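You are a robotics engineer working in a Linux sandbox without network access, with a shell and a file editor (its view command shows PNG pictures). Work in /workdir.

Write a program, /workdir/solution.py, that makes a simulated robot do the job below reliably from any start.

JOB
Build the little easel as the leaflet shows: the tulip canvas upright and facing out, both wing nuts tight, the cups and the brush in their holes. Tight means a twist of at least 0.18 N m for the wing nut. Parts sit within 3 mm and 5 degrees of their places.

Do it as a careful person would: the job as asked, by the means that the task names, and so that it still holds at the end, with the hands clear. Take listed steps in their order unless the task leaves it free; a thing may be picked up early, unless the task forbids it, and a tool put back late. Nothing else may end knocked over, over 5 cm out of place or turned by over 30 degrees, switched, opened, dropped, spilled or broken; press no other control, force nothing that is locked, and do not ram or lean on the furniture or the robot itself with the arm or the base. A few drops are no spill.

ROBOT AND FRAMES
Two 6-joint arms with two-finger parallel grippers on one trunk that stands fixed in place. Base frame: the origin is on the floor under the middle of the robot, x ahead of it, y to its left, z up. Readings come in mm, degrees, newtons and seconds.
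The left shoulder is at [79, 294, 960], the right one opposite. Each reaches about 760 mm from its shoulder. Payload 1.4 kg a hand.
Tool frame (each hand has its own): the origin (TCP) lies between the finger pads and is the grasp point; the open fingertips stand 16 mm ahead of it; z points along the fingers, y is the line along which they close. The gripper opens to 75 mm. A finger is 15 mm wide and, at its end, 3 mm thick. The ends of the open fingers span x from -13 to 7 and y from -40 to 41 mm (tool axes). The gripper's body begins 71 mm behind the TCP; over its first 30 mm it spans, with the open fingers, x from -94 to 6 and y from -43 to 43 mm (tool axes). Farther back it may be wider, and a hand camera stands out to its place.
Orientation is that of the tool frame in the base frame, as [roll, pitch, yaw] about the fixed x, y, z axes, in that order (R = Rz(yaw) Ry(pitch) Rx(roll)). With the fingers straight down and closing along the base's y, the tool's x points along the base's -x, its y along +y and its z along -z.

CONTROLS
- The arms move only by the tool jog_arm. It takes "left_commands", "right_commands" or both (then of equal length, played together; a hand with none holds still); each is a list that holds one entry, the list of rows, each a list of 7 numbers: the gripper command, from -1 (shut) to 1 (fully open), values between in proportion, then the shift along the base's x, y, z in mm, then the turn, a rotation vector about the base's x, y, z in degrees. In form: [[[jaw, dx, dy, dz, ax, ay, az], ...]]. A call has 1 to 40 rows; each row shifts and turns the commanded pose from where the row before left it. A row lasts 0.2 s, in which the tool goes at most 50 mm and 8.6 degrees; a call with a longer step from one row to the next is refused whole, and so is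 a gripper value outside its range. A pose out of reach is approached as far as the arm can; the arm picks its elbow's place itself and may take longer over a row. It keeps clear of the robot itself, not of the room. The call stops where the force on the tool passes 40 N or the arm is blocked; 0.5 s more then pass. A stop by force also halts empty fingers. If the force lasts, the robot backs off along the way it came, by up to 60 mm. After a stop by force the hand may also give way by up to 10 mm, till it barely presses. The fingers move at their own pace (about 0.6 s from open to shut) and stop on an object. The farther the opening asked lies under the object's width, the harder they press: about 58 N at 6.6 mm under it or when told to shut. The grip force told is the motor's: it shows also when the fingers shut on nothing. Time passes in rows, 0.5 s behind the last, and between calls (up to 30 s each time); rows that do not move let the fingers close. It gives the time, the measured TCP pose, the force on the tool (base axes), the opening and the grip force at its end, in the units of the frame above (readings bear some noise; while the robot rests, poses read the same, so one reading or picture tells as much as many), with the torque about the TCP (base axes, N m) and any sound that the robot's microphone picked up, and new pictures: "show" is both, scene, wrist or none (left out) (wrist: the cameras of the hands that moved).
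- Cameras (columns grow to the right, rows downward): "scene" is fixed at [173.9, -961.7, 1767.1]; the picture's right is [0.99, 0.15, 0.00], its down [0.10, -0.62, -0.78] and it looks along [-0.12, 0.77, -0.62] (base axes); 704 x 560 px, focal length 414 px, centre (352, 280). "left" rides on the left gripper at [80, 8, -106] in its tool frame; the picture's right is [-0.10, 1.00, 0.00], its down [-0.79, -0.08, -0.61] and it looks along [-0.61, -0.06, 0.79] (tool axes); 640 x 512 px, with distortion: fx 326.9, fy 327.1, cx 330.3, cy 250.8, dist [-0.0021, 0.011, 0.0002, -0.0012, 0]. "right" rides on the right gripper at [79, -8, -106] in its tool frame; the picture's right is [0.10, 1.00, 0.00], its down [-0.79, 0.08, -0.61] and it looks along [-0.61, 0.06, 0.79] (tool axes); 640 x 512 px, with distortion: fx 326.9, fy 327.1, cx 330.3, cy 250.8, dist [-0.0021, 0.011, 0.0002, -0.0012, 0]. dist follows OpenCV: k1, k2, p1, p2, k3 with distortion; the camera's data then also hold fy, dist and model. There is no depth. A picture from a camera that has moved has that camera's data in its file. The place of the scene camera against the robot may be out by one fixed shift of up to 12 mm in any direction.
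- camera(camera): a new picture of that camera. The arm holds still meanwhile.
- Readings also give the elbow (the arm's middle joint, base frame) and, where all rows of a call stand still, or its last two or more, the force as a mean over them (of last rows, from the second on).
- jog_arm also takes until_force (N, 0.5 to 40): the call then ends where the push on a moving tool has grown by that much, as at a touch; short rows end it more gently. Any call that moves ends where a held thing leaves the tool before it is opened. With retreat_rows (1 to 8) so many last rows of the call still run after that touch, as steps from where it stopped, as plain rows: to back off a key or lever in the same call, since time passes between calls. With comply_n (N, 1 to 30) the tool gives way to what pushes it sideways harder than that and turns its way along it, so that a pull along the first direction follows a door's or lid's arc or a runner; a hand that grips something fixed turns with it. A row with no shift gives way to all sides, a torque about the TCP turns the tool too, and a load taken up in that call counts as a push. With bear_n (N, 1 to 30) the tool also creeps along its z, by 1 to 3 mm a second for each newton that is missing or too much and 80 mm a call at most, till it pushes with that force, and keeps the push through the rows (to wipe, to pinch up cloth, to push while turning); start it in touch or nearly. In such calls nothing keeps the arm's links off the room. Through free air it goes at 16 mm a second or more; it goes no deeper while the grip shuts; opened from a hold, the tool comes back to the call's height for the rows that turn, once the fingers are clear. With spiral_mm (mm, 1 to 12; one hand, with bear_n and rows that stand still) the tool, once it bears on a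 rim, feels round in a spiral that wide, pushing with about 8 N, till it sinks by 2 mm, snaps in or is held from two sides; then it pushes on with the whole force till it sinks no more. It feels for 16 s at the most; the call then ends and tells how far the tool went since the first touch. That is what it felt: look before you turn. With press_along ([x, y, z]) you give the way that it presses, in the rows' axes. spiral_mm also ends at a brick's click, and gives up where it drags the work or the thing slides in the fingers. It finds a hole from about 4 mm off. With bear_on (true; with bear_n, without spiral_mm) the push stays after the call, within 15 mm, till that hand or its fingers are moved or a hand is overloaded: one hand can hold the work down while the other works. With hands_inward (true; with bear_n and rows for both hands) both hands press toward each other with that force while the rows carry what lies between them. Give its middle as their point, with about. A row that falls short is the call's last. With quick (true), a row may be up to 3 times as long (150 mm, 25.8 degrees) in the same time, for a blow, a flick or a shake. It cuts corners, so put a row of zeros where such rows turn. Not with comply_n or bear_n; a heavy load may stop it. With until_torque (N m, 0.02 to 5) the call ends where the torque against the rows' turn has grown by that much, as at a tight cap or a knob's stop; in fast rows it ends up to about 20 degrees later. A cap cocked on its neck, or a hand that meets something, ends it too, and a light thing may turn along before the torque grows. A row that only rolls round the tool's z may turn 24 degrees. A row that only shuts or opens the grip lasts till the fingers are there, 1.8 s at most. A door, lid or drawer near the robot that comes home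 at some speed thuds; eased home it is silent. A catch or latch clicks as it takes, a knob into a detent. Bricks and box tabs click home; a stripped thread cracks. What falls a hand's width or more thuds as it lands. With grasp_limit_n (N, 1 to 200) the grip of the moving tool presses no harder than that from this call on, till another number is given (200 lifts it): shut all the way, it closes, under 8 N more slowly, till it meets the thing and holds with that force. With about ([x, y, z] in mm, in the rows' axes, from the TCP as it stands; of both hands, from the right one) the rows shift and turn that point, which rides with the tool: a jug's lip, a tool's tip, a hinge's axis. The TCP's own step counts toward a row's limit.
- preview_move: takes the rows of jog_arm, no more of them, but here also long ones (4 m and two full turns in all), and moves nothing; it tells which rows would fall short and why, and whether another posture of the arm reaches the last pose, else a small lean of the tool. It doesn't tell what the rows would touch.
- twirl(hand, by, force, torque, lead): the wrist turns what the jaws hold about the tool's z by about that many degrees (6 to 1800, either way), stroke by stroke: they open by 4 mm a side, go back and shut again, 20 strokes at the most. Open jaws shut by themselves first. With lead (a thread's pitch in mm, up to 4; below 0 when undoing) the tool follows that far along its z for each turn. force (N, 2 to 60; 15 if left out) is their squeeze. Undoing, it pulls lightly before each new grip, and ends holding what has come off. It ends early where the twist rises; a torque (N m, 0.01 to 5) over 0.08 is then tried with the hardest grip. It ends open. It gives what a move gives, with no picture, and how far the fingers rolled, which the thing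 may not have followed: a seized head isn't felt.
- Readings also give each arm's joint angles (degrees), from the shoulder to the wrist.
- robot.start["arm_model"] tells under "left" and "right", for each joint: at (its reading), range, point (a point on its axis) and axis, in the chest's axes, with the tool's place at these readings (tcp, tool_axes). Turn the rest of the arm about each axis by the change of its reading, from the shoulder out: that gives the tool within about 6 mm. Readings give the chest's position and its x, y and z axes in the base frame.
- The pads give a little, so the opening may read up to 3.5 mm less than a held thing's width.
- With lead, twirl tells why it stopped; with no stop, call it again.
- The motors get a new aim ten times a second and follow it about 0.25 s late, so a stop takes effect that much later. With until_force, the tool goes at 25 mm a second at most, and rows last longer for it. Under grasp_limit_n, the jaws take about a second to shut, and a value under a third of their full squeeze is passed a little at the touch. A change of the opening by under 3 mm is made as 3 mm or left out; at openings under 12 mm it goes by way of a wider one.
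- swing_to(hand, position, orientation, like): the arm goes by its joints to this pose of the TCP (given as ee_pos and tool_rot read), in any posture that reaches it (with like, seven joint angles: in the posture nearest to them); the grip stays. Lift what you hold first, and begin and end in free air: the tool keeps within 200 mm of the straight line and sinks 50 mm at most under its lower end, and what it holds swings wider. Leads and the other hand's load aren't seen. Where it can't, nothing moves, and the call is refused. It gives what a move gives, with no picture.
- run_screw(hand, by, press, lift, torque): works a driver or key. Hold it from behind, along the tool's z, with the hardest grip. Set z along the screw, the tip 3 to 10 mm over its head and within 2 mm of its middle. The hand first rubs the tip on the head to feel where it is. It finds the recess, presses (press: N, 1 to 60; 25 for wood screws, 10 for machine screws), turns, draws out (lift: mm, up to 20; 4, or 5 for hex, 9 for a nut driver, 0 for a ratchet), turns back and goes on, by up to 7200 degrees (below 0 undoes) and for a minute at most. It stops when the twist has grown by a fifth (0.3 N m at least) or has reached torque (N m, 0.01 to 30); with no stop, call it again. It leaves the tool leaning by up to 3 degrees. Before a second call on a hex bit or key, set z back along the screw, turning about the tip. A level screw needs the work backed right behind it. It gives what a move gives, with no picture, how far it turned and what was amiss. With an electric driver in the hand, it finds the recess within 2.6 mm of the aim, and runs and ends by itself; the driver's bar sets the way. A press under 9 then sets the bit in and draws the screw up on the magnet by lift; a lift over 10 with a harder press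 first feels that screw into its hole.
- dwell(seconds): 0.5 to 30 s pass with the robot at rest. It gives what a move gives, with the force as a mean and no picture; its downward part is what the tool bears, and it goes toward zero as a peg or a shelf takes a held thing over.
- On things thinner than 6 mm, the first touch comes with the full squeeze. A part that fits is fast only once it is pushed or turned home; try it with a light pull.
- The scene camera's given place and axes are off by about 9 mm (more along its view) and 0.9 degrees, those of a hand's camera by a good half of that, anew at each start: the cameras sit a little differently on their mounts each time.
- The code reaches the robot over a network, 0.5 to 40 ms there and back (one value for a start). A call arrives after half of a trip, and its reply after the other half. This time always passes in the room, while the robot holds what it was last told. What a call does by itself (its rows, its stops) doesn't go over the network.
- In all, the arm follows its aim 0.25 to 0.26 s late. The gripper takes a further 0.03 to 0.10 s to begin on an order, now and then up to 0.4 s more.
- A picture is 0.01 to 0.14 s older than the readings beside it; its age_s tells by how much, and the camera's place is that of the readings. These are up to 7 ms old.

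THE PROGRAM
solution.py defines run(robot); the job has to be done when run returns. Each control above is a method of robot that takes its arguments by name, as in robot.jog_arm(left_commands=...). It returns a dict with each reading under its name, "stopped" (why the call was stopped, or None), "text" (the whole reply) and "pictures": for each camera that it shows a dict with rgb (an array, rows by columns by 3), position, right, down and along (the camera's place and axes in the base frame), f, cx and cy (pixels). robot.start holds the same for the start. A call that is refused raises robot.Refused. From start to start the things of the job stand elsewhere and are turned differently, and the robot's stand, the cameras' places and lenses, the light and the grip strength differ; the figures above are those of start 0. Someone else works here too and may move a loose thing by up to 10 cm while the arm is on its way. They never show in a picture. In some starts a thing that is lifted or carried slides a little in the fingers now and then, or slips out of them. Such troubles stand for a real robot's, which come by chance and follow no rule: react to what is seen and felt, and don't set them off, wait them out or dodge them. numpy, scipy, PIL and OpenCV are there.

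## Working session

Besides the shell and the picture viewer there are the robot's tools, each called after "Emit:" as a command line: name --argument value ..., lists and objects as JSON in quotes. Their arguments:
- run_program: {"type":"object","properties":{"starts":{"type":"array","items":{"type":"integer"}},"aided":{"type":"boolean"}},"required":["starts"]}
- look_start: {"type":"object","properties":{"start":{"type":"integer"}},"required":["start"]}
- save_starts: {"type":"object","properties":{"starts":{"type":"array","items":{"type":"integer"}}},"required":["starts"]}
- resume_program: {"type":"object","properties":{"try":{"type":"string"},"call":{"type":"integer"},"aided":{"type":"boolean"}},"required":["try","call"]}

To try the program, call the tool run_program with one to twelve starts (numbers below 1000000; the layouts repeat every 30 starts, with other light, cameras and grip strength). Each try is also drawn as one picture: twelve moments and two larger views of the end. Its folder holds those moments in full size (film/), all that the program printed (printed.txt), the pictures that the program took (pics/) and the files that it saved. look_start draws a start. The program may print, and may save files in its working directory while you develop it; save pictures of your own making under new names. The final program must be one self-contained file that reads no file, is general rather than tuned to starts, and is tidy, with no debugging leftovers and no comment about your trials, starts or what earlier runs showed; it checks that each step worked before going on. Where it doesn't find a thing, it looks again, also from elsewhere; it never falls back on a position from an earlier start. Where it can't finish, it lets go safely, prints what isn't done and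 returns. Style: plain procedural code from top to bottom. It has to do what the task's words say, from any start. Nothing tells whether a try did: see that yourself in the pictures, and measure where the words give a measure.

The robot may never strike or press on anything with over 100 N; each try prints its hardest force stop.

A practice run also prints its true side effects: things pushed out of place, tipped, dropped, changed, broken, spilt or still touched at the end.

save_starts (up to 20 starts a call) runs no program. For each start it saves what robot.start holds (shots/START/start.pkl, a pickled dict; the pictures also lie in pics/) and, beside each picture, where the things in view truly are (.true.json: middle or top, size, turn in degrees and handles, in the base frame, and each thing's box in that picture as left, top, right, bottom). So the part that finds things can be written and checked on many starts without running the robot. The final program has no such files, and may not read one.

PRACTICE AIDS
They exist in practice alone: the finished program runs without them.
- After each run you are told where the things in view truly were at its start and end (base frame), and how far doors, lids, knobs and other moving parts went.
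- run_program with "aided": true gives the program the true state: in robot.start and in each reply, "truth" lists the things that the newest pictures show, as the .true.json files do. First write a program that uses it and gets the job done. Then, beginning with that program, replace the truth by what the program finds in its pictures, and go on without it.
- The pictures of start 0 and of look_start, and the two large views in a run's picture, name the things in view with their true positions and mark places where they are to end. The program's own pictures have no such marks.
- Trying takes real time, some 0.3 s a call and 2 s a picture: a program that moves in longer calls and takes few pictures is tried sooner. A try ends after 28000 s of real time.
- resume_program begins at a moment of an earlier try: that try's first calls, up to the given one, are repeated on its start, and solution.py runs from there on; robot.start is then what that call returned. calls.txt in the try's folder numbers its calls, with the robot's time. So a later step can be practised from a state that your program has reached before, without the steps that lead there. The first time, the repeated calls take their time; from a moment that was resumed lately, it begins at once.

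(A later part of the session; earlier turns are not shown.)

```bash
cd /workdir && sed -n 1,520p src/work.py
```

```text
# ---------------------------------------------------------------- going places

def load_of(hand):
    held = S['held']
    if held is None or held['hand'] != hand:
        return None
    balls = fill(held['model'])
    return np.column_stack([apply(held['pose'], balls[:, :3]), balls[:, 3]])


def travel(hand, T, width=None):
    """Takes the tool to T on a way that is free of all that is known, the slower the less room there is."""
    if hand in S['adrift']:
        anchor(hand)
    load, start, boxes = load_of(hand), angles(hand), obstacles(hand)
    path = route(hand, start, solve_arm(hand, T)[0], width or opening(hand), boxes, load)
    if path is None:
        raise Trouble('no free way for the ' + hand + ' arm')
    q = finely([start] + path, 7)
    free = minimum_filter1d(clearance(hand, q, width or opening(hand), boxes, load), 13)
    rows = np.cumsum(1 / np.clip(free / 4, 2.5, 10)).astype(int)
    S['goal'][hand], S['lag'][hand] = T, np.zeros(6)
    aims = in_rows(hand, beyond(hand, q[np.diff(rows, append=-1) != 0]), (42, 7.5) if load is None else (30, 6))
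    if len(aims) > 1:
        aims = np.concatenate([aims[:-1], between(aims[-2], aims[-1], 6)[[2, 4, 5]]])
    if not send(hand, aims, width) or hand not in S['adrift'] and norm(gap(tool(hand), T)[:3]) > 16:
        log('stopped off', gap(T, tool(hand)))
        anchor(hand)
        S['goal'][hand] = tool(hand)
        raise Trouble('the ' + hand + ' arm was stopped on its way')
    if hand in S['adrift']:
        anchor(hand)
        S['goal'][hand] = tool(hand)


def posture(hand, x, y, z, yaw, pitch):
    """A tool pose given for the left hand, mirrored for the right one."""
    return shift(x, SIDE[hand] * y, z) @ rz(SIDE[hand] * yaw) @ ry(-pitch) @ frame(R=DOWN)


def park(hand):
    T = posture(hand, 250, 480, 1000, 30, 10)
    if norm(gap(tool(hand), T)[:3]) > 30:
        travel(hand, T, 75)


def effort(hand, poses, width, boxes, least=2.0):
    """How awkward it is to pass through poses (stations, candidates, 4, 4); infinite where it can't be done."""
    q, slack = solve_arm(hand, poses)
    slack = slack.min(0)
    cost = np.full(len(slack), np.inf)
    for some in np.array_split(np.nonzero(slack > 3)[0], len(slack) // 3000 + 1):
        if len(some):
            free = clearance(hand, q[:, some].reshape(-1, 6), width, boxes).reshape(len(q), -1).min(0)
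            cost[some] = np.where(free > least, 8 / (slack[some] - 1) + 5 / np.maximum(free, 1), np.inf)
    return cost


# ---------------------------------------------------------------- looking closely

def firmness(pose, shifts, turns):
    """A prior in a model's own frame, from spreads along and about the axes that its pose is given in."""
    R = np.kron(np.eye(2), pose[:3, :3])
    return R.T @ np.diag(1 / np.square([*shifts, *turns])) @ R


def in_front(view, name):
    """The other things, as they might hide this one in the view."""
    others = [(thing['model'], inv(view['pose']) @ thing['pose']) for key, thing in S['things'].items() if key != name]
    held, other = S['held'], OTHER[view['hand']]
    if held:
        others.append((held['model'], inv(view['pose']) @ tool(held['hand']) @ held['pose']))
    return others + [(PLATFORM, inv(view['pose'])), (bulky(round(opening(other)), other), inv(view['pose']) @ tool(other))]


def sight(view, name, reach=0, slack=4.0):
    """Fits a thing that rests on the table to the view, near where it was last seen."""
    thing, others = S['things'][name], in_front(view, name)
    prior = inv(view['pose']) @ thing['pose']
    start = best_shift(view, thing['model'], prior, reach, others) if reach else prior
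    hold = firmness(thing['pose'], (slack, slack, 1.0), (0.3, 0.3, slack))
    result = fit(view, thing['model'], start, hold, others, (6, 4, 2.5, 1.5, 1, 0.8) if reach else (2.5, 1.5, 1, 0.8), prior)
    result['pose'] = view['pose'] @ result['C']
    log_fit(view, name, thing['model'], result, others, gap(thing['pose'], result['pose']))
    return result


def lookouts(hand, point, distance, boxes, count=500):
    """Tool poses, in free air and within reach, from which the hand's camera sees the point."""
    chance = S['chance']
    heading = np.degrees(np.arctan2(point[1] - 300 * SIDE[hand], point[0] - 60))
    turn = rz(heading + chance.uniform(-110, 110, count)) @ ry(chance.uniform(-60, 20, count)) @ rx(chance.uniform(-30, 30, count))
    poses = frame(point) @ turn @ frame(R=DOWN) @ shift(0.37 * distance - 80, 0, 106 - 0.93 * distance)
    return poses[np.isfinite(effort(hand, poses[None], 75, boxes, 25)) & (poses[:, 2, 3] > TABLE + 80)]


def study_base(hand, count):
    """Looks at the base from postures unlike those before, which teaches the arm's errors."""
    for _ in range(count):
        poses = lookouts(hand, S['things']['base']['pose'][:3, 3], 250, obstacles(hand))
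        if len(poses) == 0:
            return
        before = np.array([np.zeros(6)] + [s['q'] for s in S['sights'] if s['hand'] == hand])
        travel(hand, poses[norm(solve_arm(hand, poses)[0][:, None] - before).min(1).argmax()], 75)
        view = look(hand)
        result = fit(view, BASE, best_shift(view, BASE, inv(view['pose']) @ S['marks'][-1], 25), [15, 15, 15, 4, 4, 4],
                     in_front(view, 'base'), (6, 4, 2.5, 1.5, 1, 0.8))
        log_fit(view, 'study', BASE, result, (), gap(S['marks'][-1], view['pose'] @ result['C']))
        if result['support'] > 0.75 and result['count'] > 100:
            note_sight(view, result, len(S['marks']) - 1)
            calibrate()
            S['things']['base']['pose'] = S['marks'][-1]
        elif result['support'] < 0.5 and result['count'] > 100:
            S['doubts'].add('base')
            raise Trouble('the base is not where it was')


# ---------------------------------------------------------------- choosing a grip

def grip_poses(kind):
    return np.array([grip['pose'] for grip in KINDS[kind]['grips']])


def wide(kind, askew=0.0):
    """The opening with which the fingers come down on a part, when turned askew to it by so many degrees."""
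    a, width = np.radians(abs(askew)), KINDS[kind]['grips'][0]['width']
    return width + 16 + 150 * a if kind == 'canvas' else (width + 24 * np.sin(a)) / np.cos(a) + 16 - 8 * (a > 0)


def way_up(kind, T, askew):
    """The shift from the grip to where the tool hovers; a canvas that has been tilted in its slot comes out aslant."""
    return 30 * unit(UP - T[..., :3, 1] * T[..., 2:3, 1]) if kind == 'canvas' and askew else HOVER * UP


def both_hands(function, *arguments):
    return [np.array(part) for part in zip(*[function(hand, *arguments) for hand in SIDE])]


def distrust(hand, T):
    """The extra cost of tool poses like those that have failed in this step."""
    return sum(3 * np.exp(-norm((T - move['T']) * [3, 3, 3, 0.02]).sum(-1)) for move in S['failed'] if move['hand'] == hand)


def pick_costs(hand, kind, poses, boxes, askew=0.0):
    """For each pose of a part and each grip: the least cost of taking it so, and the tool's pose for that.

    A part that is gripped askew turns into line as the fingers shut: the canvas tilts in its slot, all else turns on the table.
    """
    G, same = grip_poses(kind), KINDS[kind]['same']
    T = poses[:, None, None] @ same[:, None] @ G
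    pivots = frame(apply(T, PAD[:3, 3])) if kind != 'canvas' else poses[:, None, None] @ shift(z=6.5) @ ry(90)
    T = pivots @ rz(askew) @ inv(pivots) @ T
    cost = np.full(T.shape[:3], np.inf)
    some = (T[..., 2, 2] < -0.3) & (np.abs(T[..., 2, 1]) < 0.22) & (wide(kind, askew) <= 75)
    lifts = frame(np.array([0, 0.45, 1])[:, None, None] * way_up(kind, T[some], askew))
    cost[some] = effort(hand, lifts @ T[some], wide(kind, askew), boxes)
    if kind == 'washer':
        cost[some] += effort(hand, T[some][None], 20, boxes, 1.5) / 2 + 10 * (apply(T[some], (0, 0, 16))[:, 2] < TABLE + 1.5)
    cost += distrust(hand, T)
    best = cost.argmin(1)
    index = np.arange(len(poses))[:, None], best, np.arange(len(G))
    return cost[index], T[index]


def place_costs(hand, step, things):
    """For each grip: the least cost of putting the part in its place with it, and the part's goal in the base for that."""
    kind = step['kind']
    G, width = grip_poses(kind), KINDS[kind]['grips'][0]['width']
    goals = step['goal'] @ (spins(rz, 15) if kind == 'nut' else KINDS[kind]['same'])
    stations = [frame(step['out'] * height) for height in np.linspace(5 * (kind in ('washer', 'nut')), step['lead'], 4)]
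    stations += [frame(step['hover'])]
    T = (things['base']['pose'] @ np.array(stations))[:, None, None] @ goals[:, None] @ G
    cost = effort(hand, T.reshape(len(stations), -1, 4, 4), min(width + 8, 75), scenery(things), 1.2).reshape(T.shape[1:3])
    after = both_hands(pinch_costs if kind == 'peg' else wrench_costs, step, things, 4)[0].min() / 2 if kind in ('peg', 'nut') else 0
    return cost.min(0) + own_costs(kind) + after, goals[cost.argmin(0)]


@functools.lru_cache(20)
def own_costs(kind):
    """The grips' own costs; infinite for those in which the hand would meet the part itself."""
    balls = np.vstack([hand_balls(round(wide(kind))), [87, 0, -115, 24]])
    free = room(apply(grip_poses(kind), balls[:, :3]), balls[:, 3], boxes_of(KINDS[kind]['model'], np.eye(4)))
    return np.array([grip['cost'] for grip in KINDS[kind]['grips']]) + np.where(free > 2, 0, np.inf)


@functools.lru_cache(20)
def built(count):
    """The easel after so many steps."""
    return joined((BASE, np.eye(4)), *[(KINDS[step['kind']]['model'], step['goal']) for step in STEPS[:count]])


def easel(pose):
    """The base with all that has been fitted to it; it is recognised by its own edges alone."""
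    return {'kind': 'base', 'model': dict(BASE, solids=built(S['done'])['solids']), 'pose': pose}


def scene_at(site, step):
    """The easel at the site as it will be before the step, with all that will still be in its holder then."""
    count = [other is step for other in STEPS].index(True)
    gone = [other['kind'] for other in STEPS[:count + 1]]
    things = {name: thing for name, thing in S['things'].items() if thing['kind'] in HOLDERS + STORED and thing['kind'] not in gone}
    return dict(things, base={'model': built(count), 'pose': site})


def last_step(kind):
    return [step for step in STEPS if step['kind'] == kind][-1]


def free_spots(kind, boxes, count=160):
    """Poses in which such a part could rest on the table with room about it."""
    model = KINDS[kind]['model']
    balls, chance = fill(model, 30), np.random.default_rng(S['done'] + len(S['failed']))
    x, y, yaw = chance.uniform([240, -560, 0], [520, 560, 360], (4000, 3)).T
    poses = shift(x, y, TABLE) @ rz(yaw) @ centred(model, KINDS[kind]['rest'])
    centres = apply(poses, balls[:, :3])
    free = room(centres, balls[:, 3], boxes, 35) * on_table(centres, 35).all(1)
    order = np.argsort(-free, kind='stable')[:count]
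    return poses[order[free[order] > 5]]


def next_move(name, step, things, keep_off=()):
    """The cheapest next move of the part among these things: into the easel, or to a spot from which it gets there.

    Without a step the part is only put by for later, clear of the boxes keep_off.
    """
    kind, pose, boxes = S['things'][name]['kind'], S['things'][name]['pose'][None], scenery(things)

    def move(cost, T, askew=0.0, **target):
        side, grip = np.unravel_index(cost.argmin(), cost.shape)
        return dict(name=name, cost=cost.min(), hand=list(SIDE)[side], grip=KINDS[kind]['grips'][grip], T=T[side, 0, grip], askew=askew,
                    **{key: value[side, grip] for key, value in target.items()})

    take, T = both_hands(pick_costs, kind, pose, boxes)
    finish, goals = both_hands(place_costs, step or last_step(kind), things if step else scene_at(S['site'], last_step(kind)))
    moves = [move(take[:, 0] + finish + (0 if step else np.inf), T, goal=goals)]
    if moves[0]['cost'] < 5 or np.isinf(finish).all():
        return moves[0]
    later = boxes + boxes_of(built(len(STEPS)), S['site'])
    pegs_due = any(other['kind'] == 'peg' for other in STEPS[S['done']:])
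    spots = free_spots(kind, later + list(keep_off) + [(inv(S['site']), *box) for box in ELBOW_ROOM[:1 + pegs_due]])
    if len(spots) == 0:
        return moves[0]
    at_spot, tools = both_hands(pick_costs, kind, spots, later)
    for _ in range(3):
        onward = at_spot + own_costs(kind) + (at_spot + finish[:, None]).min((0, 2))[:, None] + (8 if kind in STORED else 3)
        finish = np.minimum(finish, onward.min(1))
    spot = np.take_along_axis(tools, onward.argmin(1)[:, None, :, None, None], 1)[:, 0] @ inv(grip_poses(kind))
    moves.append(move(take[:, 0] + onward.min(1), T, spot=spot))
    for askew in np.outer(KINDS[kind].get('askew', (8, 16, 25, 35)), (1, -1)).ravel():
        if min(m['cost'] for m in moves) > 9 + abs(askew) / 8 + 5 * (kind in STORED):
            take, T = both_hands(pick_costs, kind, pose, boxes, askew)
            extra = abs(askew) / 2 if kind == 'canvas' else 2 + abs(askew) / 8
            moves.append(move(take[:, 0] + onward.min(1) + extra, T, askew, spot=spot))
    return min(moves, key=lambda m: m['cost'])


def neighbours(points, *but):
    """The parts that can be put aside, each after its distance from the points, the nearest first."""
    return sorted((norm(apply(thing['pose'], thing['model']['points'])[:, None] - points).min(), name)
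                  for name, thing in without(*but).items() if thing['kind'] not in ('base', 'washer', 'brush') + HOLDERS)


def plan_move(name, step, keep_off=(), waiting=()):
    """The part's next move or, if other parts are in its way, the next move of one of these."""
    move, things = next_move(name, step, without(name), keep_off), S['things']
    if move['cost'] < 20 or len(waiting) > 1:
        return move
    near = [things[name]['pose'][:3, 3]] + [apply(S['site'], spot) for spot in ((0, -110, 0), (-170, 30, 0), (170, 30, 0)) if step]
    blockers = [other for distance, other in neighbours(near, name, *waiting)[:6]]
    easier = next_move(name, step, without(name, *blockers), keep_off)
    if not easier['cost'] + 12 < move['cost']:
        return move
    for other in blockers[::-1]:
        fewer = [blocker for blocker in blockers if blocker != other]
        trial = next_move(name, step, without(name, *fewer), keep_off) if fewer else move
        if trial['cost'] < easier['cost'] + 8:
            blockers, easier = fewer, trial
    keep_off = list(keep_off) + arm_boxes(easier['hand'], solve_arm(easier['hand'], easier['T'])[0])
    firsts = [plan_move(other, None, keep_off, (*waiting, name)) for other in blockers]
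    moves = [dict(first, cost=first['cost'] + easier['cost'] + 8 * (len(blockers) - 1)) for first in firsts]
    return min(moves + [move], key=lambda option: option['cost'])


def fingers_behind(hand, point, ahead, top, count):
    """Poses in which the shut fingers, just over the table, would first touch a part up to that high at the point, and how high."""
    balls, heading = hand_balls(0), np.degrees(np.arctan2(point[1] - 300 * SIDE[hand], point[0] - 60))
    yaw, pitch, roll, top = np.random.default_rng(len(S['failed'])).uniform([-140, -64, -62, 5], [140, 40, 62, top + 5], (count, 4)).T
    turns = rz(heading + yaw) @ ry(pitch) @ rx(roll) @ frame(R=DOWN)
    at = apply(turns, balls[:, :3])
    height = at[..., 2] - (at[..., 2] - balls[:, 3]).min(1, keepdims=True) + 1.5
    first = np.arange(count), np.where(height < top[:, None], at @ ahead + balls[:, 3], -np.inf).argmax(1)
    return frame(point * [1, 1, 0] + (TABLE + height[first])[:, None] * UP - at[first] - balls[first[1], 3:] * ahead) @ turns, height[first]


def pushes(kind, pose, boxes, tries):
    """The pushes that a part can be given, square to a side: at the middle they shift it, near one end they turn it about the other."""
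    model, found = KINDS[kind]['model'], []
    middle, own = apply(pose, KINDS[kind]['middle']) * [1, 1, 0] + (TABLE + 4) * UP, boxes_of(model, pose)
    balls, size = fill(model, 12), np.ptp(bounds(model))
    centres, gone = apply(pose, balls[:, :3]), np.arange(0, min(1.3 * size + 10, 110), 18)
    for turn, end in itertools.product(range(0, 360, 90 if size > 60 else 30), (0, -1, 1)):
        ahead, across = rz(yaw_of(pose @ inv(KINDS[kind]['rest'])) + turn)[:3, :2].T
        length = np.ptp(centres @ across)
        if end and length < 60:
            continue
        ray = middle + 0.3 * end * length * across - np.arange(150.0)[:, None] * ahead
        start = ray[np.nonzero(room(ray[:, None], np.zeros(1), own) < 6)[0].max()]
        pivot = middle - (0.45 * end * length or 1e5) * across
        motions = frame(pivot) @ rz(-np.degrees(gone / ((start - pivot) @ across))) @ frame(-pivot)
        free = room(apply(motions, centres), balls[:, 3], boxes)
        count = np.cumprod((free > np.minimum(free[0] - 1 + gone / 6, 5)) & on_table(apply(motions, centres), -20).all(1)).sum()
        path = apply(motions, start) - start + 6 * ahead
        for hand in list(SIDE) * int(count > 1):
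            T, height = fingers_behind(hand, start, ahead, centres[:, 2].max() + 5 - TABLE, tries)
            up = 12 * UP - 20 * T[:, :3, 2]
            cost = effort(hand, frame([up, 0 * up]) @ T, 0, boxes, 4) + height / 8
            cost[cost < np.inf] += effort(hand, (frame([up, up / 2, 0 * up]) @ T)[:, cost < np.inf], 0, own, 2.5) / 4
            some, worst = np.argsort(cost)[:40], 0
            for k in range(1, count):
                worst = np.maximum(worst, effort(hand, (frame(path[k]) @ T[some])[None], 0, boxes, 4))
                best = (cost[some] + worst).argmin()
                found.append(dict(cost=cost[some[best]] + worst[best] + 3 + gone[k] / 60, hand=hand, T=T[some[best]], askew=0.0,
                                  up=up[some[best]], path=path[:k + 1], motion=motions[k], pose=motions[k] @ pose))
    return [push for push in found if np.isfinite(push['cost'])]


def plan_push(name):
    """The first of up to three pushes that bring a part to where it can be gripped, or None."""
    kind, boxes = S['things'][name]['kind'], scenery(without(name))
    plans = [dict(name=name, pose=S['things'][name]['pose'], cost=0)]
    for depth in range(3):
        plans = [{**push, **plan, 'pose': push['pose'], 'cost': plan['cost'] + push['cost']}
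                 for plan in plans for push in pushes(kind, plan['pose'], boxes, max(24000 // len(plans) ** 2, 700))]
        if not plans:
            break
        poses = np.array([plan['pose'] for plan in plans])
        cost = np.min([(both_hands(pick_costs, kind, poses, boxes, askew)[0] + own_costs(kind)).min((0, 2)) + abs(askew) / 5
                       for askew in (0, -16, 16)], 0) * 2 + [plan['cost'] for plan in plans]
        if np.isfinite(cost.min()):
            return plans[cost.argmin()]
        plans = [plans[k] for k in np.random.default_rng(0).permutation(len(plans))[:20]]
    return None


def make_room(name, keep_off):
    """The move of a neighbour that leaves no room for a push, or None."""
    points = apply(S['things'][name]['pose'], S['things'][name]['model']['points'])
    keep_off = list(keep_off) + [(np.eye(4), points.min(0) - 130, points.max(0) + 130)]
    moves = (next_move(other, None, without(other), keep_off) for distance, other in neighbours(points, name) if distance < 130)
    return next((move for move in moves if np.isfinite(move['cost'])), None)


def any_move(names, step, keep_off=()):
    """The cheapest next move of one of these parts; failing that, a push for a part that is hard to grip where it lies."""
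    move = min((plan_move(name, step, keep_off) for name in names), key=lambda move: move['cost'])
    for name in dict.fromkeys([*names, move['name']]) if move['cost'] > 40 else ():
        kind, pose = S['things'][name]['kind'], S['things'][name]['pose']
        take = both_hands(pick_costs, kind, pose[None], scenery(without(name)))[0] + own_costs(kind)
        if kind not in STORED + ('cup',) and take.min() > 8:
            first = plan_push(name) or np.isinf(move['cost']) and make_room(name, keep_off)
            if first:
                return first
    return move


HOLDERS = ('rack', 'stand', 'leaflet')
STORED = ('canvas', 'washer', 'brush')
# What the hands need free round the easel: before it, and at its sides till the pegs are in.
ELBOW_ROOM = np.array([[(-130, -230, 12), (130, 0, 200)], [(-215, -70, -8), (215, 130, 200)]])
HOVER = 45.0


# ---------------------------------------------------------------- taking and putting

def retreat(hand, distance=HOVER):
    """Draws the open hand straight back to where it has most room."""
    T, boxes = tool(hand), obstacles(hand)
    ways = unit([UP, UP - T[:3, 2], -T[:3, 2], -T[:3, 2] * [1, 1, 0.2]])
    q, slack = solve_arm(hand, frame(ways * np.linspace(0.15, 1, 6)[:, None, None] * distance) @ T)
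    free = clearance(hand, q.reshape(-1, 6), opening(hand), boxes).reshape(6, -1)
    score = np.minimum(free.min(0), 3) * 10 + free[-1] + 10 * np.minimum(slack.min(0), 0)
    S['goal'][hand] = T
    glide(hand, frame(ways[score.argmax()] * distance) @ T, 8)


def close_look(move, up, width):
    """Hovers over the part, and gives the move's tool pose anew for where the part is seen to be."""
    hand, name, thing = move['hand'], move['name'], S['things'][move['name']]
    park(OTHER[hand])
    roomy = clearance(hand, solve_arm(hand, frame([0.7 * up, up]) @ move['T'])[0], 75, obstacles(hand)).min() > 8
    S['failed'].append(move)
    travel(hand, frame(up) @ move['T'], 75 if roomy else width)
    S['failed'].pop()
    result = sight(look(hand), name, 21)
    if result['support'] < (0.7 if np.ptp(bounds(thing['model'])) > 60 else 0.55) - 0.15 * ('hunted' in thing):
        S['doubts'].add(name)
        raise Trouble('the ' + name + ' is not where it was')
    before, slid = thing['pose'], gap(thing['pose'], result['pose'])
    thing['pose'] = nudged(before, slid[[0, 1, 5]])
    return shift(z=slid[2]) @ thing['pose'] @ inv(before) @ move['T']


def push(move):
    """Sets the shut fingers down behind the part and pushes it over the table."""
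    hand, name, path, up = (move[key] for key in ('hand', 'name', 'path', 'up'))
    T, thing, ahead = close_look(move, up, 0), S['things'][name], unit(path[-1] - path[-2])
    glide(hand, frame(up) @ T, width=0)
    settle(hand, T, (0, 0, 16), 1.2, tries=3, step=6)
    drive(hand, frame(path) @ T, ahead * KINDS[thing['kind']]['weight'] / 2, pace=(5, 3))
    log('pushed along', path[-1], gap(T, tool(hand)))
    S['doubts'].add(name)
    S['failed'].append(move)
    glide(hand, frame(-7 * ahead) @ S['goal'][hand], 4)
    thing['pose'] = move['motion'] @ thing['pose']
    retreat(hand, 30)


def grasp(move):
    """Takes hold of a part as planned, after a close look at it. Gives the way up from there."""
    hand, name, grip, askew = (move[key] for key in ('hand', 'name', 'grip', 'askew'))
    thing = S['things'][name]
    kind, up = KINDS[thing['kind']], way_up(thing['kind'], move['T'], askew)
    T = close_look(move, up, wide(thing['kind'], askew))
    S['failed'].append(move)
    glide(hand, frame(up * 0.6) @ T, width=wide(thing['kind'], askew))
    settle(hand, frame(6 * unit(up)) @ T, PAD[:3, 3], 1.2, tries=3)
    settle(hand, T, PAD[:3, 3], 0.8, tries=3)
    if 'dip' in grip:
        glide(hand, shift(z=-grip['dip']) @ T, 1.5)
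    set_grip(hand, 0, 2, grasp_limit_n=kind.get('force', 200))
    log('gripped', name, opening(hand), S['now'][hand + '_gripper_force'], off_by(hand, T, PAD[:3, 3]))
    if not grip['width'] - 4.5 < opening(hand) < (wide(thing['kind'], askew) - 4 if askew else grip['width'] + 2):
        set_grip(hand, wide(thing['kind'], askew))
        S['doubts'].add(name)
        raise Trouble('the fingers missed the ' + name)
    S['failed'].pop()
    pose = inv(grip['pose'])
    slid = gap(pose @ frame(kind['middle']), inv(tool(hand)) @ T @ pose @ frame(kind['middle'])) * [1, 0, 1, 0, 1, 0]
    pose = frame(apply(pose, kind['middle']) + slid[:3], rot(slid[3:]) @ pose[:3, :3]) @ inv(frame(kind['middle']))
    S['held'] = dict(S['things'].pop(name), name=name, hand=hand, pose=pose, taken=pose, weight=kind['weight'],
                     width=min(opening(hand), grip['width']), source=thing['pose'])
    return up


def pick(move):
    hand, up = move['hand'], grasp(move)
    if move['askew']:
        relax(hand)
    load, lifts = load_of(hand), frame(np.array([[0.3], [0.5], [0.75], [1]]) * up) @ S['goal'][hand]
    free = room(apply(lifts, load[:, :3]), load[:, 3], scenery({})) > 4
    glide(hand, lifts[max(np.cumprod(free).sum() - 1, 0)], 8)
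    log('lifted', gap(S['goal'][hand], tool(hand)))


def let_go(hand):
    held, S['held'] = S['held'], None
    drive(hand, [S['goal'][hand]] * 3, width=min(opening(hand) + 10, 75))
    return held


def put_down(hand, pose):
    """Sets the held part down on the table at pose."""
    T = pose @ inv(S['held']['pose'])
    travel(hand, shift(z=HOVER) @ T)
    settle(hand, shift(z=6) @ T, PAD[:3, 3], 1.5, tries=2)
    glide(hand, shift(z=-1) @ T, 3)
    held = let_go(hand)
    S['things'][held['name']] = new_thing(held['kind'], pose)
    retreat(hand)


def easel_parts(step):
    """The model, in the base's frame, of what the step's part fits into, and how well its place is known.

    The uprights have play, so only the edges near the mouth count for what goes onto them.
    """
    model, mouths = built(S['done']), apply(frame(step['out'] * step['lead']) @ step['goal'], np.array(step['tips'], float))
    height = mouths[0, 2]
    if height <= 0:
        model = S['things']['base']['model']
    else:
        near = (norm(model['points'][:, None] - mouths).min(1) < 55) & (model['points'][:, 2] > 0.1)
        rods = [rod for rod in model['rods'] if norm(rod[0] - mouths).min() < 55]
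        model = dict(model, rods=rods, **{key: model[key][near] for key in ('points', 'tangents', 'ids')})
    play = 1.5 + height / 100
    return model, known_about(frame(mouths.mean(0)), (play, play, 1.0), (0.3, 0.3, 0.3 + play / 5))


def around(view):
    """What may hide the held part and what may hide its mate, placed in the view."""
    held, back = S['held'], inv(view['pose'])
    hand, W = back @ tool(held['hand']), back @ S['things']['base']['pose']
    others = [(thing['model'], back @ thing['pose']) for name, thing in S['things'].items()
              if name != 'base' and norm(thing['pose'][:2, 3] - S['things']['base']['pose'][:2, 3]) < 330]
    if view['hand'] != held['hand']:
        others.append((bulky(round(opening(held['hand'])), held['hand']), hand))
    return others + [(S['things']['base']['model'], W)], others + [(held['model'], hand @ held['pose'])]


def slop(C, point):
    """The spread, in a model's frame, that a fit has beyond its own reckoning: most along the line of sight."""
    line = (inv(C)[:3, 3] - point) * 0.008
    spread = np.diag(np.square([0.1] * 3 + [0.15] * 3))
    spread[:3, :3] += np.outer(line, line)
    return spread


def edge_info(view, model, C, others):
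    points, tangents, _ = contour(view, model, C, others)
    if len(points) < 8:
        return np.zeros((6, 6))
    J = slope(view, C, points, image_edges(view, C, points, tangents)[1])
    return J.T @ J / 4


def watch(step, goal, poses):
    """Takes the free hand to where its camera best sees the held part meet its place."""
    held, W = S['held'], S['things']['base']['pose']
```

```bash
cd /workdir && sed -n 520,1015p src/work.py
```

```text
    held, W = S['held'], S['things']['base']['pose']
    hand, mate, easel_known = OTHER[held['hand']], *easel_parts(step)
    tips = np.array(step['tips'], float)
    point = apply(W @ frame(step['out'] * step['lead']) @ goal, tips.mean(0))
    boxes = obstacles(hand)
    for T in poses:
        boxes += arm_boxes(held['hand'], solve_arm(held['hand'], T)[0], 75, load_of(held['hand']), 20)
    options = np.concatenate([lookouts(hand, point, distance, boxes)[:25] for distance in (200, 250, 310)])
    part = tool(held['hand']) @ held['pose']
    own = unit((inv(part) @ camera_pose(held['hand'], angles(held['hand'])))[:3, 3] - tips.mean(0))
    known = np.diag(1 / np.square([2.0] * 6))
    known[:3, :3] += (np.eye(3) - np.outer(own, own)) / 0.6 ** 2
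    across = np.eye(3) - np.outer(step['out'], step['out']) * 0.8
    doubts = []
    for T in options:
        view = dict(S['blank'][hand], pose=T @ S['mount'][hand])
        for_part, for_mate = around(view)
        C, E, X = inv(view['pose']) @ part, inv(view['pose']) @ W, adjoint(inv(part) @ W)
        spread = X @ np.linalg.inv(edge_info(view, mate, E, for_mate) + easel_known) @ X.T + slop(C, tips.mean(0))
        info = edge_info(view, held['model'], C, for_part)
        spread = np.linalg.inv(known + np.linalg.solve(np.eye(6) + info @ spread, info))
        at_tips = [across @ goal[:3, :3] @ adjoint(frame(-tip))[:3] for tip in tips]
        doubts.append(np.sqrt(max(np.trace(A @ spread @ A.T) for A in at_tips)))
    for k in np.argsort(doubts)[:4]:
        try:
            travel(hand, options[k], 75)
            log('watch', len(options), np.sort(doubts)[[0, len(doubts) // 2]], options[k][:3, 3])
            return [hand]
        except Trouble:
            continue
    return []


def see_base(view, reach=5):
    """Fits the base to the view, near where it was last seen."""
    base = S['things']['base']
    prior, others = inv(view['pose']) @ base['pose'], in_front(view, 'base')
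    start = best_shift(view, base['model'], prior, reach, others)
    result = fit(view, base['model'], start, [6, 6, 1.5, 0.3, 0.3, 2], others, (4, 2.5, 1.5, 1, 0.8), prior)
    result['pose'] = view['pose'] @ result['C']
    log_fit(view, 'base', base['model'], result, others, gap(base['pose'], result['pose']))
    return result


def follow_base(views, reach=5):
    """Notes where the base has been pushed to, if it has. True if it was seen."""
    base = S['things']['base']
    good = [r for r in (see_base(view, reach) for view in views) if r['support'] > 0.65 and r['count'] > 70]
    if good:
        moved = np.average([gap(base['pose'], r['pose'])[[0, 1, 5]] for r in good], 0, [r['count'] ** 2 for r in good])
        if norm(moved[:2]) > 2.5 or abs(moved[2]) > 0.6:
            log('easel moved', moved)
            base['pose'] = nudged(base['pose'], moved)
    return len(good) > 0


def see_mate(view, step, others):
    """Fits the part of the easel that the step's part goes into."""
    mate, known = easel_parts(step)
    prior = inv(view['pose']) @ S['things']['base']['pose']
    starts = (prior, best_shift(view, mate, prior, 9, others))
    result = max((fit(view, mate, start, known, others, (3, 2, 1.5, 1, 0.8), prior) for start in starts), key=lambda r: r['support'])
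    log_fit(view, 'mate', mate, result, others, untwist(inv(prior) @ result['C']))
    return result


def known_about(T, shifts, turns):
    """A prior in a model's frame, from spreads along and about the axes of a frame T in it."""
    back = adjoint(inv(T))
    return back.T @ np.diag(1 / np.square([*shifts, *turns])) @ back


def evidence(result, prior, hold, spread):
    """What a fit's edges alone tell about the change from its prior, given a further spread: a weight and a pull."""
    damp = np.linalg.inv(np.eye(6) + result['info'] @ spread) * (result['support'] > 0.45)
    return damp @ result['info'], damp @ (result['info'] + hold) @ untwist(inv(prior) @ result['C'])


def see_held(view, others):
    """Fits the held part in its own hand's view, and follows it if it has slid between the pads."""
    held = S['held']
    to_camera = inv(view['pose']) @ tool(held['hand'])
    prior, pads = to_camera @ held['taken'], inv(held['taken']) @ PAD
    hold = known_about(pads, (1, 0.25, 1), (0.4, 0.7, 0.4))
    result = fit(view, held['model'], prior, hold, others, (2.5, 1.5, 1, 0.8))
    if result['support'] < (0.5 if result['count'] < 80 else 0.75):
        loose = known_about(pads, (4, 0.4, 4), (0.7, 6, 0.7))
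        starts = [prior @ pads @ shift(x, 0, z) @ ry(turn) @ inv(pads) for x, z, turn in SLIDES]
        best = max((fit(view, held['model'], start, loose, others, prior=prior) for start in starts), key=lambda r: r['support'])
        if best['support'] > max(result['support'] + 0.15, 0.65):
            log('slid in the hand', result['support'], best['support'], untwist(inv(prior @ pads) @ best['C'] @ pads))
            prior, hold, held['taken'] = best['C'], hold / 4, inv(to_camera) @ best['C']
            result = fit(view, held['model'], prior, hold, others, (1.5, 1, 0.8))
    log_fit(view, 'held ' + held['name'], held['model'], result, others, untwist(inv(prior @ pads) @ result['C'] @ pads))
    return result['support'], hold, *evidence(result, prior, hold, slop(prior, pads[:3, 3]))


SLIDES = [(0, 0, 0), (0, 0, 4), (4, 0, 0), (-4, 0, 0), (0, 0, 6), (0, 0, -6), (0, 0, 13), (0, 0, -13)]


def line_up(step, hands):
    """Measures how the held part stands to its place in the easel, with the cameras of these hands, its own first.

    Two small errors are weighed, both in the part's frame: of the hand against the easel, and of the part in the hand.
    True if the part was seen in the hand.
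    """
    held, views = S['held'], [look(hand) for hand in hands]
    seen = follow_base(views)
    W, tip = S['things']['base']['pose'], np.mean(step['tips'], 0)
    known = easel_parts(step)[1]
    support, hold, weight, own_pull = see_held(views[0], around(views[0])[0])
    X = inv(W) @ tool(held['hand']) @ held['taken']
    total, pull, both = np.zeros((12, 12)), np.concatenate([np.zeros(6), own_pull]), np.hstack([np.eye(6)] * 2)
    total[:6, :6], total[6:, 6:] = known_about(inv(held['taken']), (2.5, 2.5, 2.5), (0.5, 0.5, 0.5)), hold + weight
    for view in views:
        for_part, for_mate = around(view)
        prior = inv(view['pose']) @ W
        mate = see_mate(view, step, for_mate)
        seen |= mate['support'] > 0.4
        if view is views[0]:
            weight, more = evidence(mate, prior, known, slop(prior, apply(X, tip)))
            total[:6, :6] += adjoint(X).T @ weight @ adjoint(X)
            pull[:6] -= adjoint(X).T @ more
        elif mate['support'] > 0.45:
            so_far, A = both @ np.linalg.solve(total, pull), adjoint(inv(X))
            spread = A @ np.linalg.inv(mate['info'] + known) @ A.T + slop(mate['C'] @ X, tip)
            hold = np.linalg.inv(both @ np.linalg.solve(total, both.T) + spread) / 2
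            prior = mate['C'] @ X @ twist(so_far)
            starts = (prior, mate['C'] @ inv(W) @ tool(held['hand']) @ held['pose'])
            part = max((fit(view, held['model'], start, hold, for_part, (3, 2, 1.5, 1, 0.8), prior) for start in starts),
                       key=lambda r: r['support'])
            log_fit(view, held['name'], held['model'], part, for_part, untwist(inv(prior) @ part['C']))
            weight, more = evidence(part, prior, hold, spread)
            total += both.T @ weight @ both
            pull += both.T @ (more + weight @ so_far)
    if not seen:
        S['doubts'].add('base')
        raise Trouble('the easel is not where it was')
    change = np.linalg.solve(total, pull)
    log('line_up', change, np.sqrt(np.diag(both @ np.linalg.solve(total, both.T))))
    held['pose'] = held['taken'] @ twist(both @ change)
    return support > 0.5


def ramp(keys):
    """Rows between key rows; the first number of a key tells how many rows lead to it."""
    keys = np.array(keys, float)
    return np.concatenate([keys[:1, 1:]] + [np.linspace(a[1:], b[1:], int(b[0]) + 1)[1:] for a, b in zip(keys, keys[1:])])


def leaning(step, goal, signs):
    """The tool's poses, forces and bearing points that work a part in: it lands leaning, so that one edge dips into the
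    hole, slides till that edge meets the hole's wall, and is then set straight."""
    held, W = S['held'], S['things']['base']['pose']
    out = W[:3, :3] @ step['out']
    u, v = signs[0] * W[:3, 0], signs[1] * np.cross(out, W[:3, 0])
    mouth = frame(out * step['lead']) @ W @ goal @ inv(held['pose'])
    tips = apply(held['pose'], np.array(step['tips'], float))
    first = tips[(apply(mouth, tips) @ u).argmax()]
    lean, swing = (5.0, 0.0) if len(tips) == 1 else (3.0, 1.3)
    # rows, lean to u and to v, swing of the far tip, slide along u and v, height, force along u and v, press, way to the middle
    k = ramp([(0, lean, 5, -swing, -2.2, -2.2, 5, 0, 0, 0, 0), (4, lean, 5, -swing, -2.2, -2.2, -1.5, 0, 0, 0, 0),
              (2, lean, 5, -swing, -2.2, -2.2, -1.5, 0, 0, 1, 0), (6, lean, 5, -swing, 1.2, 1.2, -1.5, 0.7, 0.7, 1, 0),
              (2, lean, 5, -swing, 1.2, 1.2, -3, 0.7, 0.7, 1.2, 0), (5, 0, 5, -swing, 0, 1.2, -4, 0, 0.7, 1.2, 1),
              (5, 0, 5, swing, 0, 1.2, -4, 0, 0.7, 1.2, 1), (5, 0, 0, 0, 0, 0, -5, 0, 0, 1.5, 1),
              (2, 0.7, 0, 0, 0, 0, -5, 0, 0, 1.8, 1), (2, -0.7, -1, 0, 0, 0, -5, 0, 0, 1.8, 1), (2, 0, 0, 0, 0, 0, -5, 0, 0, 1.8, 1)])
    k[:, 5] = np.maximum(k[:, 5], -0.9 / stiffness(held['hand'], mouth, first, out))
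    u2, v2, pivot = step['sense'] * u, step['sense'] * v, apply(mouth, first)
    turns = rot(k[:, :3] @ [np.cross(out, u), np.cross(out, v), np.cross(v2, u)])
    poses = frame(pivot + k[:, 3:6] @ [u2, v2, out], turns) @ frame(-pivot) @ mouth
    return poses, k[:, 6:9] @ [u2, v2, -out], first + k[:, 9:] * (tips.mean(0) - first)


def height_of(step, goal):
    """How far the held part's tips still are from home, the farthest of them."""
    held, W = S['held'], S['things']['base']['pose']
    tips = np.array(step['tips'], float)
    return ((apply(inv(W) @ tool(held['hand']) @ held['pose'], tips) - apply(goal, tips)) @ step['out']).max()


def way_in(step, goal, height):
    """The tool's pose with the held part so high over its home."""
    return S['things']['base']['pose'] @ frame(step['out'] * height) @ goal @ inv(S['held']['pose'])


def turned(T, point, turns):
    """The tool's pose turned about one of its points by each of the rotation vectors."""
    return frame(apply(T, point), rot(turns)) @ frame(-apply(T, point)) @ T


def relax(hand):
    """Takes the strain off a hand that is held fast."""
    for _ in range(2):
        drive(hand, [tool(hand)] * 2)


def press_home(step, goal, hands):
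    """Pushes the entered part home, harder and with a wiggle where it sticks. True if it got there."""
    held, W = S['held'], S['things']['base']['pose']
    hand, out, tip = held['hand'], W[:3, :3] @ step['out'], apply(held['pose'], np.mean(step['tips'], 0))
    S['goal'][hand] = way_in(step, goal, max(min(height_of(step, goal), step['lead'] - 5), 0))
    glide(hand, way_in(step, goal, -1), 6, push=-out * step['force'][0] / 2, point=tip)
    log('home?', height_of(step, goal), off_by(hand, way_in(step, goal, 0), tip))
    T = way_in(step, goal, 0)
    wiggle = np.array([(1, 0), (0, 1), (-1, 0), (0, -1), (0, 0), (0, 0)]) @ [W[:3, 0], np.cross(out, W[:3, 0])] * 0.8
    for force in step['force']:
        drive(hand, turned(T, tip, wiggle), -out * force, tip, (6, 2))
        log('pushed', force, height_of(step, goal), off_by(hand, T, tip), gap(T, tool(hand))[3:], S['now'][hand + '_force'])
        if height_of(step, goal) < 0.8:
            break
    drive(hand, [T] * 2, pace=(6, 2))
    log('eased', height_of(step, goal), off_by(hand, T, tip))
    return height_of(step, goal) < 3


def centre_home(step, goal, hands):
    """Stands the canvas down in the middle of the groove, along which it can slide."""
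    held, along = S['held'], S['things']['base']['pose'][:3, 0]
    hand, lead = held['hand'], 0.0
    for attempt in range(6):
        S['goal'][hand], T = tool(hand), frame(along * lead) @ way_in(step, goal, 0)
        settle(hand, shift(z=4) @ T, held['pose'][:3, 3], 1.0, tries=2)
        drive(hand, shift(z=np.array([2, 0, -1, -1, -1])) @ T, -np.array([0, 0, 0, 1, 2])[:, None] * UP, held['pose'][:3, 3])
        line_up(step, hands)
        aside = off_by(hand, way_in(step, goal, 0), held['pose'][:3, 3]) @ along
        log('aside', aside, height_of(step, goal))
        if abs(aside) < 1.0:
            break
        lead -= aside / 2
    return height_of(step, goal) < 3


def caught(step, goal, hands):
    """True if the nut is seen to have sunk far enough onto its stud for the thread to hold it."""
    line_up(step, hands)
    log('caught?', height_of(step, goal))
    return height_of(step, goal) < step['lead'] - 2.6


def drop_home(step, goal, hands):
    """Lowers the washer till the fingertips are just over the crossbar. True if it is seen to be on the stud."""
    held = S['held']
    S['goal'][held['hand']] = way_in(step, goal, height_of(step, goal))
    glide(held['hand'], way_in(step, goal, 4), 2)
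    seen = line_up(step, hands)
    off = off_by(held['hand'], way_in(step, goal, 0), held['pose'][:3, 3])
    log('home?', seen, off, (tool(held['hand']) @ held['pose'])[2, 2])
    return seen and norm(off[:2]) < 8 and off[2] < 8


def twist_in(step, goal, hands):
    """Twists the entered peg on, under a push that the loose base can bear. True if it is far enough in to stay."""
    held = S['held']
    hand, out, tip = held['hand'], S['things']['base']['pose'][:3, :3] @ step['out'], apply(held['pose'], step['tips'][0])
    for force in step['force']:
        k = ramp([(0, 0, force / 2), (2, 0, force)] + [(3, 8, force), (3, -8, force)] * 4 + [(3, 0, force)])
        drive(hand, turned(way_in(step, goal, max(height_of(step, goal) - 2, 0)), tip, k[:, :1] * out), -k[:, 1:] * out, tip)
        drive(hand, [way_in(step, goal, height_of(step, goal))] * 3)
        line_up(step, hands)
        depth = step['lead'] - height_of(step, goal)
        log('twisted', force, depth, off_by(hand, way_in(step, goal, 0), tip))
        if not 1.5 < depth < 6:
            break
    return depth > 3


def insert(step, goal, hands):
    """Works the held part into the mouth of its place and then home."""
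    held, lead = S['held'], step['lead']
    hand, out = held['hand'], S['things']['base']['pose'][:3, :3] @ step['out']
    strokes = np.array([leaning(step, goal, signs)[0][[0, 6, 14, 24]] for signs in step['leans']])
    q, slack = solve_arm(hand, strokes)
    free = clearance(hand, q.reshape(-1, 6), opening(hand), obstacles(hand)).reshape(slack.shape)
    ease = np.minimum(slack.min(1), 6) + np.minimum(free.min(1), 3) * 2
    order = [int(k) for k in np.argsort(-ease) if ease[k] > min(ease.max() - 2, 4)]
    log('leans', slack.min(1), free.min(1), order)
    for attempt in range(12):
        settle(hand, way_in(step, goal, lead + 6), apply(held['pose'], np.mean(step['tips'], 0)), 1.5, out, 2)
        line_up(step, hands)
        poses, forces, points = leaning(step, goal, step['leans'][order[attempt % len(order)]])
        settle(hand, poses[0], points[0], 1.0, out, 3)
        drive(hand, poses[1:], forces[1:], points[1:])
        log('entered?', attempt, height_of(step, goal) - lead, off_by(hand, poses[-1], points[-1]))
        if height_of(step, goal) < lead - step['bite'] and step['finish'](step, goal, hands):
            return
        drive(hand, [tool(hand)] * 2)
    raise Trouble('the ' + held['name'] + ' did not go in')


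def bring(step, goal):
    """Takes the held part to just before its place, and the other hand to where it can watch. Gives the hands that see it."""
    hand = S['held']['hand']
    travel(hand, S['things']['base']['pose'] @ frame(step['hover']) @ goal @ inv(S['held']['pose']))
    hands = [hand] + watch(step, goal, [way_in(step, goal, 0), way_in(step, goal, step['lead'])])
    line_up(step, hands)
    return hands


# ---------------------------------------------------------------- checking a fitted part, and pinching a peg home

def see_fitted(view, name, step):
    """How the part that was let go sits in the easel, or None if the view doesn't show it there; and the easel's pose."""
    thing = S['things'][name]
    follow_base([view])
    thing['pose'] = S['things']['base']['pose'] @ thing['seat']
    mate, slide = see_mate(view, step, in_front(view, 'base')), 4 * (step['kind'] == 'peg')
    prior, others = mate['C'] @ thing['seat'], in_front(view, name)
    hold = firmness(thing['seat'], 1.2 + slide * np.abs(step['out']), (1.5, 1.5, 1.5))
    starts = [mate['C'] @ frame(step['out'] * way * slide) @ thing['seat'] for way in {0, -1, 1, -2, -3, 2} if slide or way == 0]
    part = max((fit(view, thing['model'], start, hold, others, (3, 2, 1.5, 1, 0.8)) for start in starts), key=lambda r: r['support'])
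    seat, line = inv(mate['C']) @ part['C'], unit(apply(inv(mate['C']), (0, 0, 0)) - thing['seat'][:3, 3])
    off = gap(thing['seat'], seat)[:3] * (1 - np.abs(step['out']) * (slide > 0))
    log_fit(view, 'placed ' + name, thing['model'], part, others, gap(step['goal'], seat))
    log('placed', name, view['hand'], mate['support'], part['count'], part['support'], gap(step['goal'], seat)[:3], norm(off - line * (off @ line)))
    there = part['support'] > 0.56 and part['count'] > 20 and norm(off - line * (off @ line)) < 3
    return seat if there else None, view['pose'] @ mate['C']


def is_there(name, step):
    """True if a hand's camera shows the part in its place, from where the hands are or from another side."""
    for turn, hand in enumerate([S['things'][name]['by'], OTHER[S['things'][name]['by']]] * 3):
        if turn > 1:
            poses = lookouts(hand, S['things'][name]['pose'][:3, 3], 160 + 20 * turn, obstacles(hand))
            if len(poses) == 0:
                continue
            travel(hand, poses[0], 75)
        if see_fitted(look(hand), name, step)[0] is not None:
            return True
    return False


PINCH = np.array([-3.0, 0.0, 7.0])


def pinch_costs(hand, step, things, least=2):
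    """The least cost of setting the fingers before a peg and behind its upright, first straight and then askew.

    Gives that cost and, in the base's frame, the tool's two poses; the hand comes from the upright's outer side.
    """
    outward = 90 - 90 * np.sign(step['goal'][0, 3])
    flip, pitch, roll, askew = np.array([(180 * (pitch > 0), pitch, roll, askew) for pitch in (-46, -50, -55, -60, 60, 63)
                                         for roll in (0, -4, 4) for askew in (-33, 33)]).T
    poses = np.array([step['goal'] @ shift(y=-4) @ rx(roll) @ rz(outward + flip + turn) @ ry(-pitch) @ frame(R=DOWN) @ frame(-PINCH)
                      for turn in (0 * askew, askew)])
    stations = np.concatenate([poses, shift(y=-8) @ poses[:1], shift(y=-8) @ poses[:1] @ shift(z=-30), poses[1:] @ shift(z=-30)])
    cost = effort(hand, things['base']['pose'] @ stations, 75, scenery(things), least) + np.abs(roll) / 4 + (pitch > 0)
    return cost.min(), poses[:, cost.argmin()]


def pinch(hand, end, width):
    """Shuts the fingers bit by bit from that opening on, while the tool goes to end, and opens them again."""
    poses = np.concatenate([[S['goal'][hand]] * 3, between(S['goal'][hand], end, 10), [end] * 4])
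    S['goal'][hand] = end
    send(hand, forward(hand, beyond(hand, solve_arm(hand, poses)[0])), ramp([(0, width + 8), (3, width), (10, 29), (3, 25)])[:, 0], grasp_limit_n=200)
    log('pinched', opening(hand), S['now'][hand + '_gripper_force'], gap(end, tool(hand)))
    set_grip(hand, 68)


def pinch_home(name, step):
    """Squeezes the entered peg into its upright. True once it is seen to be home.

    The straight pinch ends when the peg's tip comes out behind and meets the finger; the askew one leaves room for the tip,
    and a last straight one sets the peg square again.
    """
    costs, poses = both_hands(pinch_costs, step, S['things'])
    log('pinch', costs)
    if np.isinf(costs.min()):
        raise Trouble('there is no room to press the ' + name + ' home')
    hand, (straight, askew) = list(SIDE)[costs.argmin()], poses[costs.argmin()]
    park(OTHER[hand])
    travel(hand, S['things']['base']['pose'] @ shift(y=-6) @ straight @ shift(z=-30), 75)
    for attempt in range(5):
        seat, W = see_fitted(look(hand), name, step)
        log_truth(name)
        if seat is not None:
            S['things'][name]['seat'] = seat
        proud = (S['things'][name]['seat'] - step['goal'])[:3, 3] @ step['out']
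        if seat is not None and proud < 1.5 + 0.3 * attempt or seat is None and attempt > 0:
            break
        if proud > 6:
            settle(hand, W @ shift(y=1 - proud / 2) @ straight, PINCH, 1.5, tries=2, width=75)
            pinch(hand, W @ shift(y=-1) @ straight, 38 + proud)
        glide(hand, W @ straight)
        settle(hand, W @ shift(y=-1) @ askew, PINCH, 1.5, tries=2)
        pinch(hand, W @ askew, 44)
        glide(hand, W @ shift(y=2) @ straight)
        pinch(hand, S['goal'][hand], 46)
        glide(hand, W @ straight @ shift(z=-30), width=75)
    return seat is not None and proud < 2.7


# ---------------------------------------------------------------- tightening a wing nut

def wrench_costs(hand, step, things, least=2):
    """The least cost of giving a nut on its stud a quarter turn; the grip, and the yaw at which that turn ends."""
    goals, G = things['base']['pose'] @ step['goal'] @ spins(rz, 15), grip_poses('nut')
    stations = np.array([shift(z=z) @ rz(turn) for z in (3, 9) for turn in (-8, 20, 45, 70, 96)] + [shift(z=35) @ rz(90)])
    T = goals[:, None] @ stations[:, None, None] @ G
    others = boxes_of(block(-22, 22, -22, 22, 0, 24), things['base']['pose'] @ shift(-2 * step['goal'][0, 3]) @ step['goal'])
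    cost = effort(hand, T.reshape(len(T), -1, 4, 4), 46, scenery(things) + others, least).reshape(T.shape[1:3])
    cost += own_costs('nut') + distrust(hand, T[0])
    turn, grip = np.unravel_index(cost.argmin(), cost.shape)
    return cost.min(), G[grip], yaw_of(goals[turn])


def see_nut(hand, pose):
    """Where the nut stands on its stud and how it is turned, seen between the open fingers; None if it isn't there."""
    view = look(hand)
    prior = inv(view['pose']) @ pose
    best = fit(view, NUT, best_shift(view, NUT, prior, 6), [2, 2, 1, 0.5, 0.5, 1.5], (), (3, 2, 1.5, 1, 0.8), prior)
    if best['support'] < 0.62:
        starts = [best_shift(view, NUT, prior @ rz(turn), 12) for turn in range(0, 180, 12)]
        best = max((fit(view, NUT, start, [3, 3, 1, 0.5, 0.5, 5]) for start in starts), key=lambda r: r['support'])
    seen = view['pose'] @ best['C']
    log_fit(view, 'nut', NUT, best, (), gap(pose, seen))
    return frame(seen[:3, 3]) @ rz(yaw_of(seen)) if best['support'] > 0.55 else None


def turn_nut(hand, at, grip, start, end):
    """Turns the gripped nut clockwise from start to end, slowly once it bites. True if it is tight.

    It is tight when the soft wrist trails its command by 1.9 degrees, about 0.3 N m, and the torque reading agrees.
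    """
    def trails(turn):
        return wrap(yaw_of(tool(hand) @ inv(grip)) - turn)

    if drive(hand, frame(at) @ rz(np.linspace(start, end, 13)[1:]) @ grip, pace=(30, 8), until_torque=0.15) and trails(end) < 1.3:
        log('stroke', start - end, trails(end), opening(hand))
        return False
    for turn in np.arange(end + trails(end) - 3, end - 7, -3):
        if not drive(hand, [frame(at) @ rz(turn) @ grip] * 3):
            break
        log('tighten', turn - end, trails(turn), S['now'][hand + '_ft_torque'][2])
        if trails(turn) > 1.9 and abs(S['now'][hand + '_ft_torque'][2]) > 0.28:
            return True
    return False


def screw_down(name, step):
    """Runs the nut down in quarter turns, held by its hub and by its wing tips in turn, till it is tight. False if it isn't on the stud."""
    thing, W = S['things'][name], S['things']['base']['pose']
    costs, grips, ends = both_hands(wrench_costs, step, without(name))
    log('wrench', costs, ends)
    if np.isinf(costs.min()):
        raise Trouble('there is no room to turn the ' + name)
    hand, grip, end = list(SIDE)[costs.argmin()], grips[costs.argmin()], ends[costs.argmin()]
    nut, misses, tight = W @ thing['seat'], 0, False
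    S['failed'].append(dict(hand=hand, T=frame(nut[:3, 3]) @ rz(end - 8) @ grip))
    park(OTHER[hand])
    travel(hand, frame(nut[:3, 3] + 25 * UP) @ rz(end + 90) @ grip, 46)
    for stroke in range(48):
        seen = see_nut(hand, nut)
        nut = nut if seen is None else seen
        at, start = nut[:3, 3], min(end + 12 + (yaw_of(nut) - end - 12) % 90, end + 96)
        settle(hand, frame(at) @ rz(start) @ grip, inv(grip)[:3, 3], 1.2, tries=2)
        set_grip(hand, 0, 2)
        misses = misses + 1 if opening(hand) < 9 else 0
        tight = not misses and turn_nut(hand, at, grip, start, end)
        turn = wrap(start - yaw_of(tool(hand) @ inv(grip)))
        nut = nut @ rz(-turn)
        thing.update(pose=nut, seat=inv(W) @ nut, turned=thing.get('turned', 0) + turn)
        if tight:
            relax(hand)
        back = frame(at) @ rz(np.linspace(start - turn, end + 90, 13 * (not tight))) @ grip
        drive(hand, [tool(hand)] * 3 + list(back), pace=(30, 8), width=46)
        if tight or misses > 2:
            break
    retreat(hand)
    log('screwed', tight, thing['turned'], misses)
    if misses and seen is None:
        return False
    if not tight or thing['turned'] < 1200:
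        raise Trouble('the ' + name + ' could not be tightened')
    return True


# ---------------------------------------------------------------- the leaflet's steps

def step(kind, place, lead, hover, tips=((0, 0, 0),), out=UP, force=(2.5, 5, 10), sense=1, bite=3.2, finish=press_home,
         leans=((1, 1), (1, -1), (-1, -1), (-1, 1))):
    return dict(kind=kind, goal=shift(*place), lead=lead, hover=np.array(hover, float), tips=tips, out=np.array(out, float),
                force=force, sense=sense, bite=bite, finish=finish, leans=leans)


ENDS = [(x, 0, 0) for x in POSTS]
ONE_WAY = ((1, -1), (-1, -1))
STEPS = ([step('upright', (x, 35, 0), 18, (0, 0, 48), [(0, 0, -18)]) for x in POSTS[::-1]]
         + [step('peg', (x, 27.2, 22), 20, (0, -42, 18), [(0, 20, 0)], (0, -1, 0), (2.5, 3, 3.5),
                 bite=1.2, finish=twist_in, leans=ONE_WAY) for x in POSTS]
         + [step('ledge', (0, 35, 29), 131, (0, 0, 178), ENDS, sense=-1),
            step('canvas', (0, 16.3, 42), 13, (0, -22, 42), ENDS, finish=centre_home, leans=ONE_WAY),
            step('clamp', (0, 35, 132), 28, (0, 0, 75), ENDS, sense=-1),
            step('crossbar', (0, 35, 160), 23, (0, 0, 48), ENDS, sense=-1)]
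         + [step('washer', (x, 35, 172), 11, (0, 0, 36), sense=-1, finish=drop_home) for x in POSTS]
         + [step('nut', (x, 35, 174), 9, (0, 0, 34), sense=-1, bite=0.8, finish=caught) for x in POSTS]
         + [step('cup', (x, -50, -16), 16, (0, 0, 45)) for x in (-45, 45)] + [step('brush', (103, -48, -16), 16, (0, 0, 45))])
```

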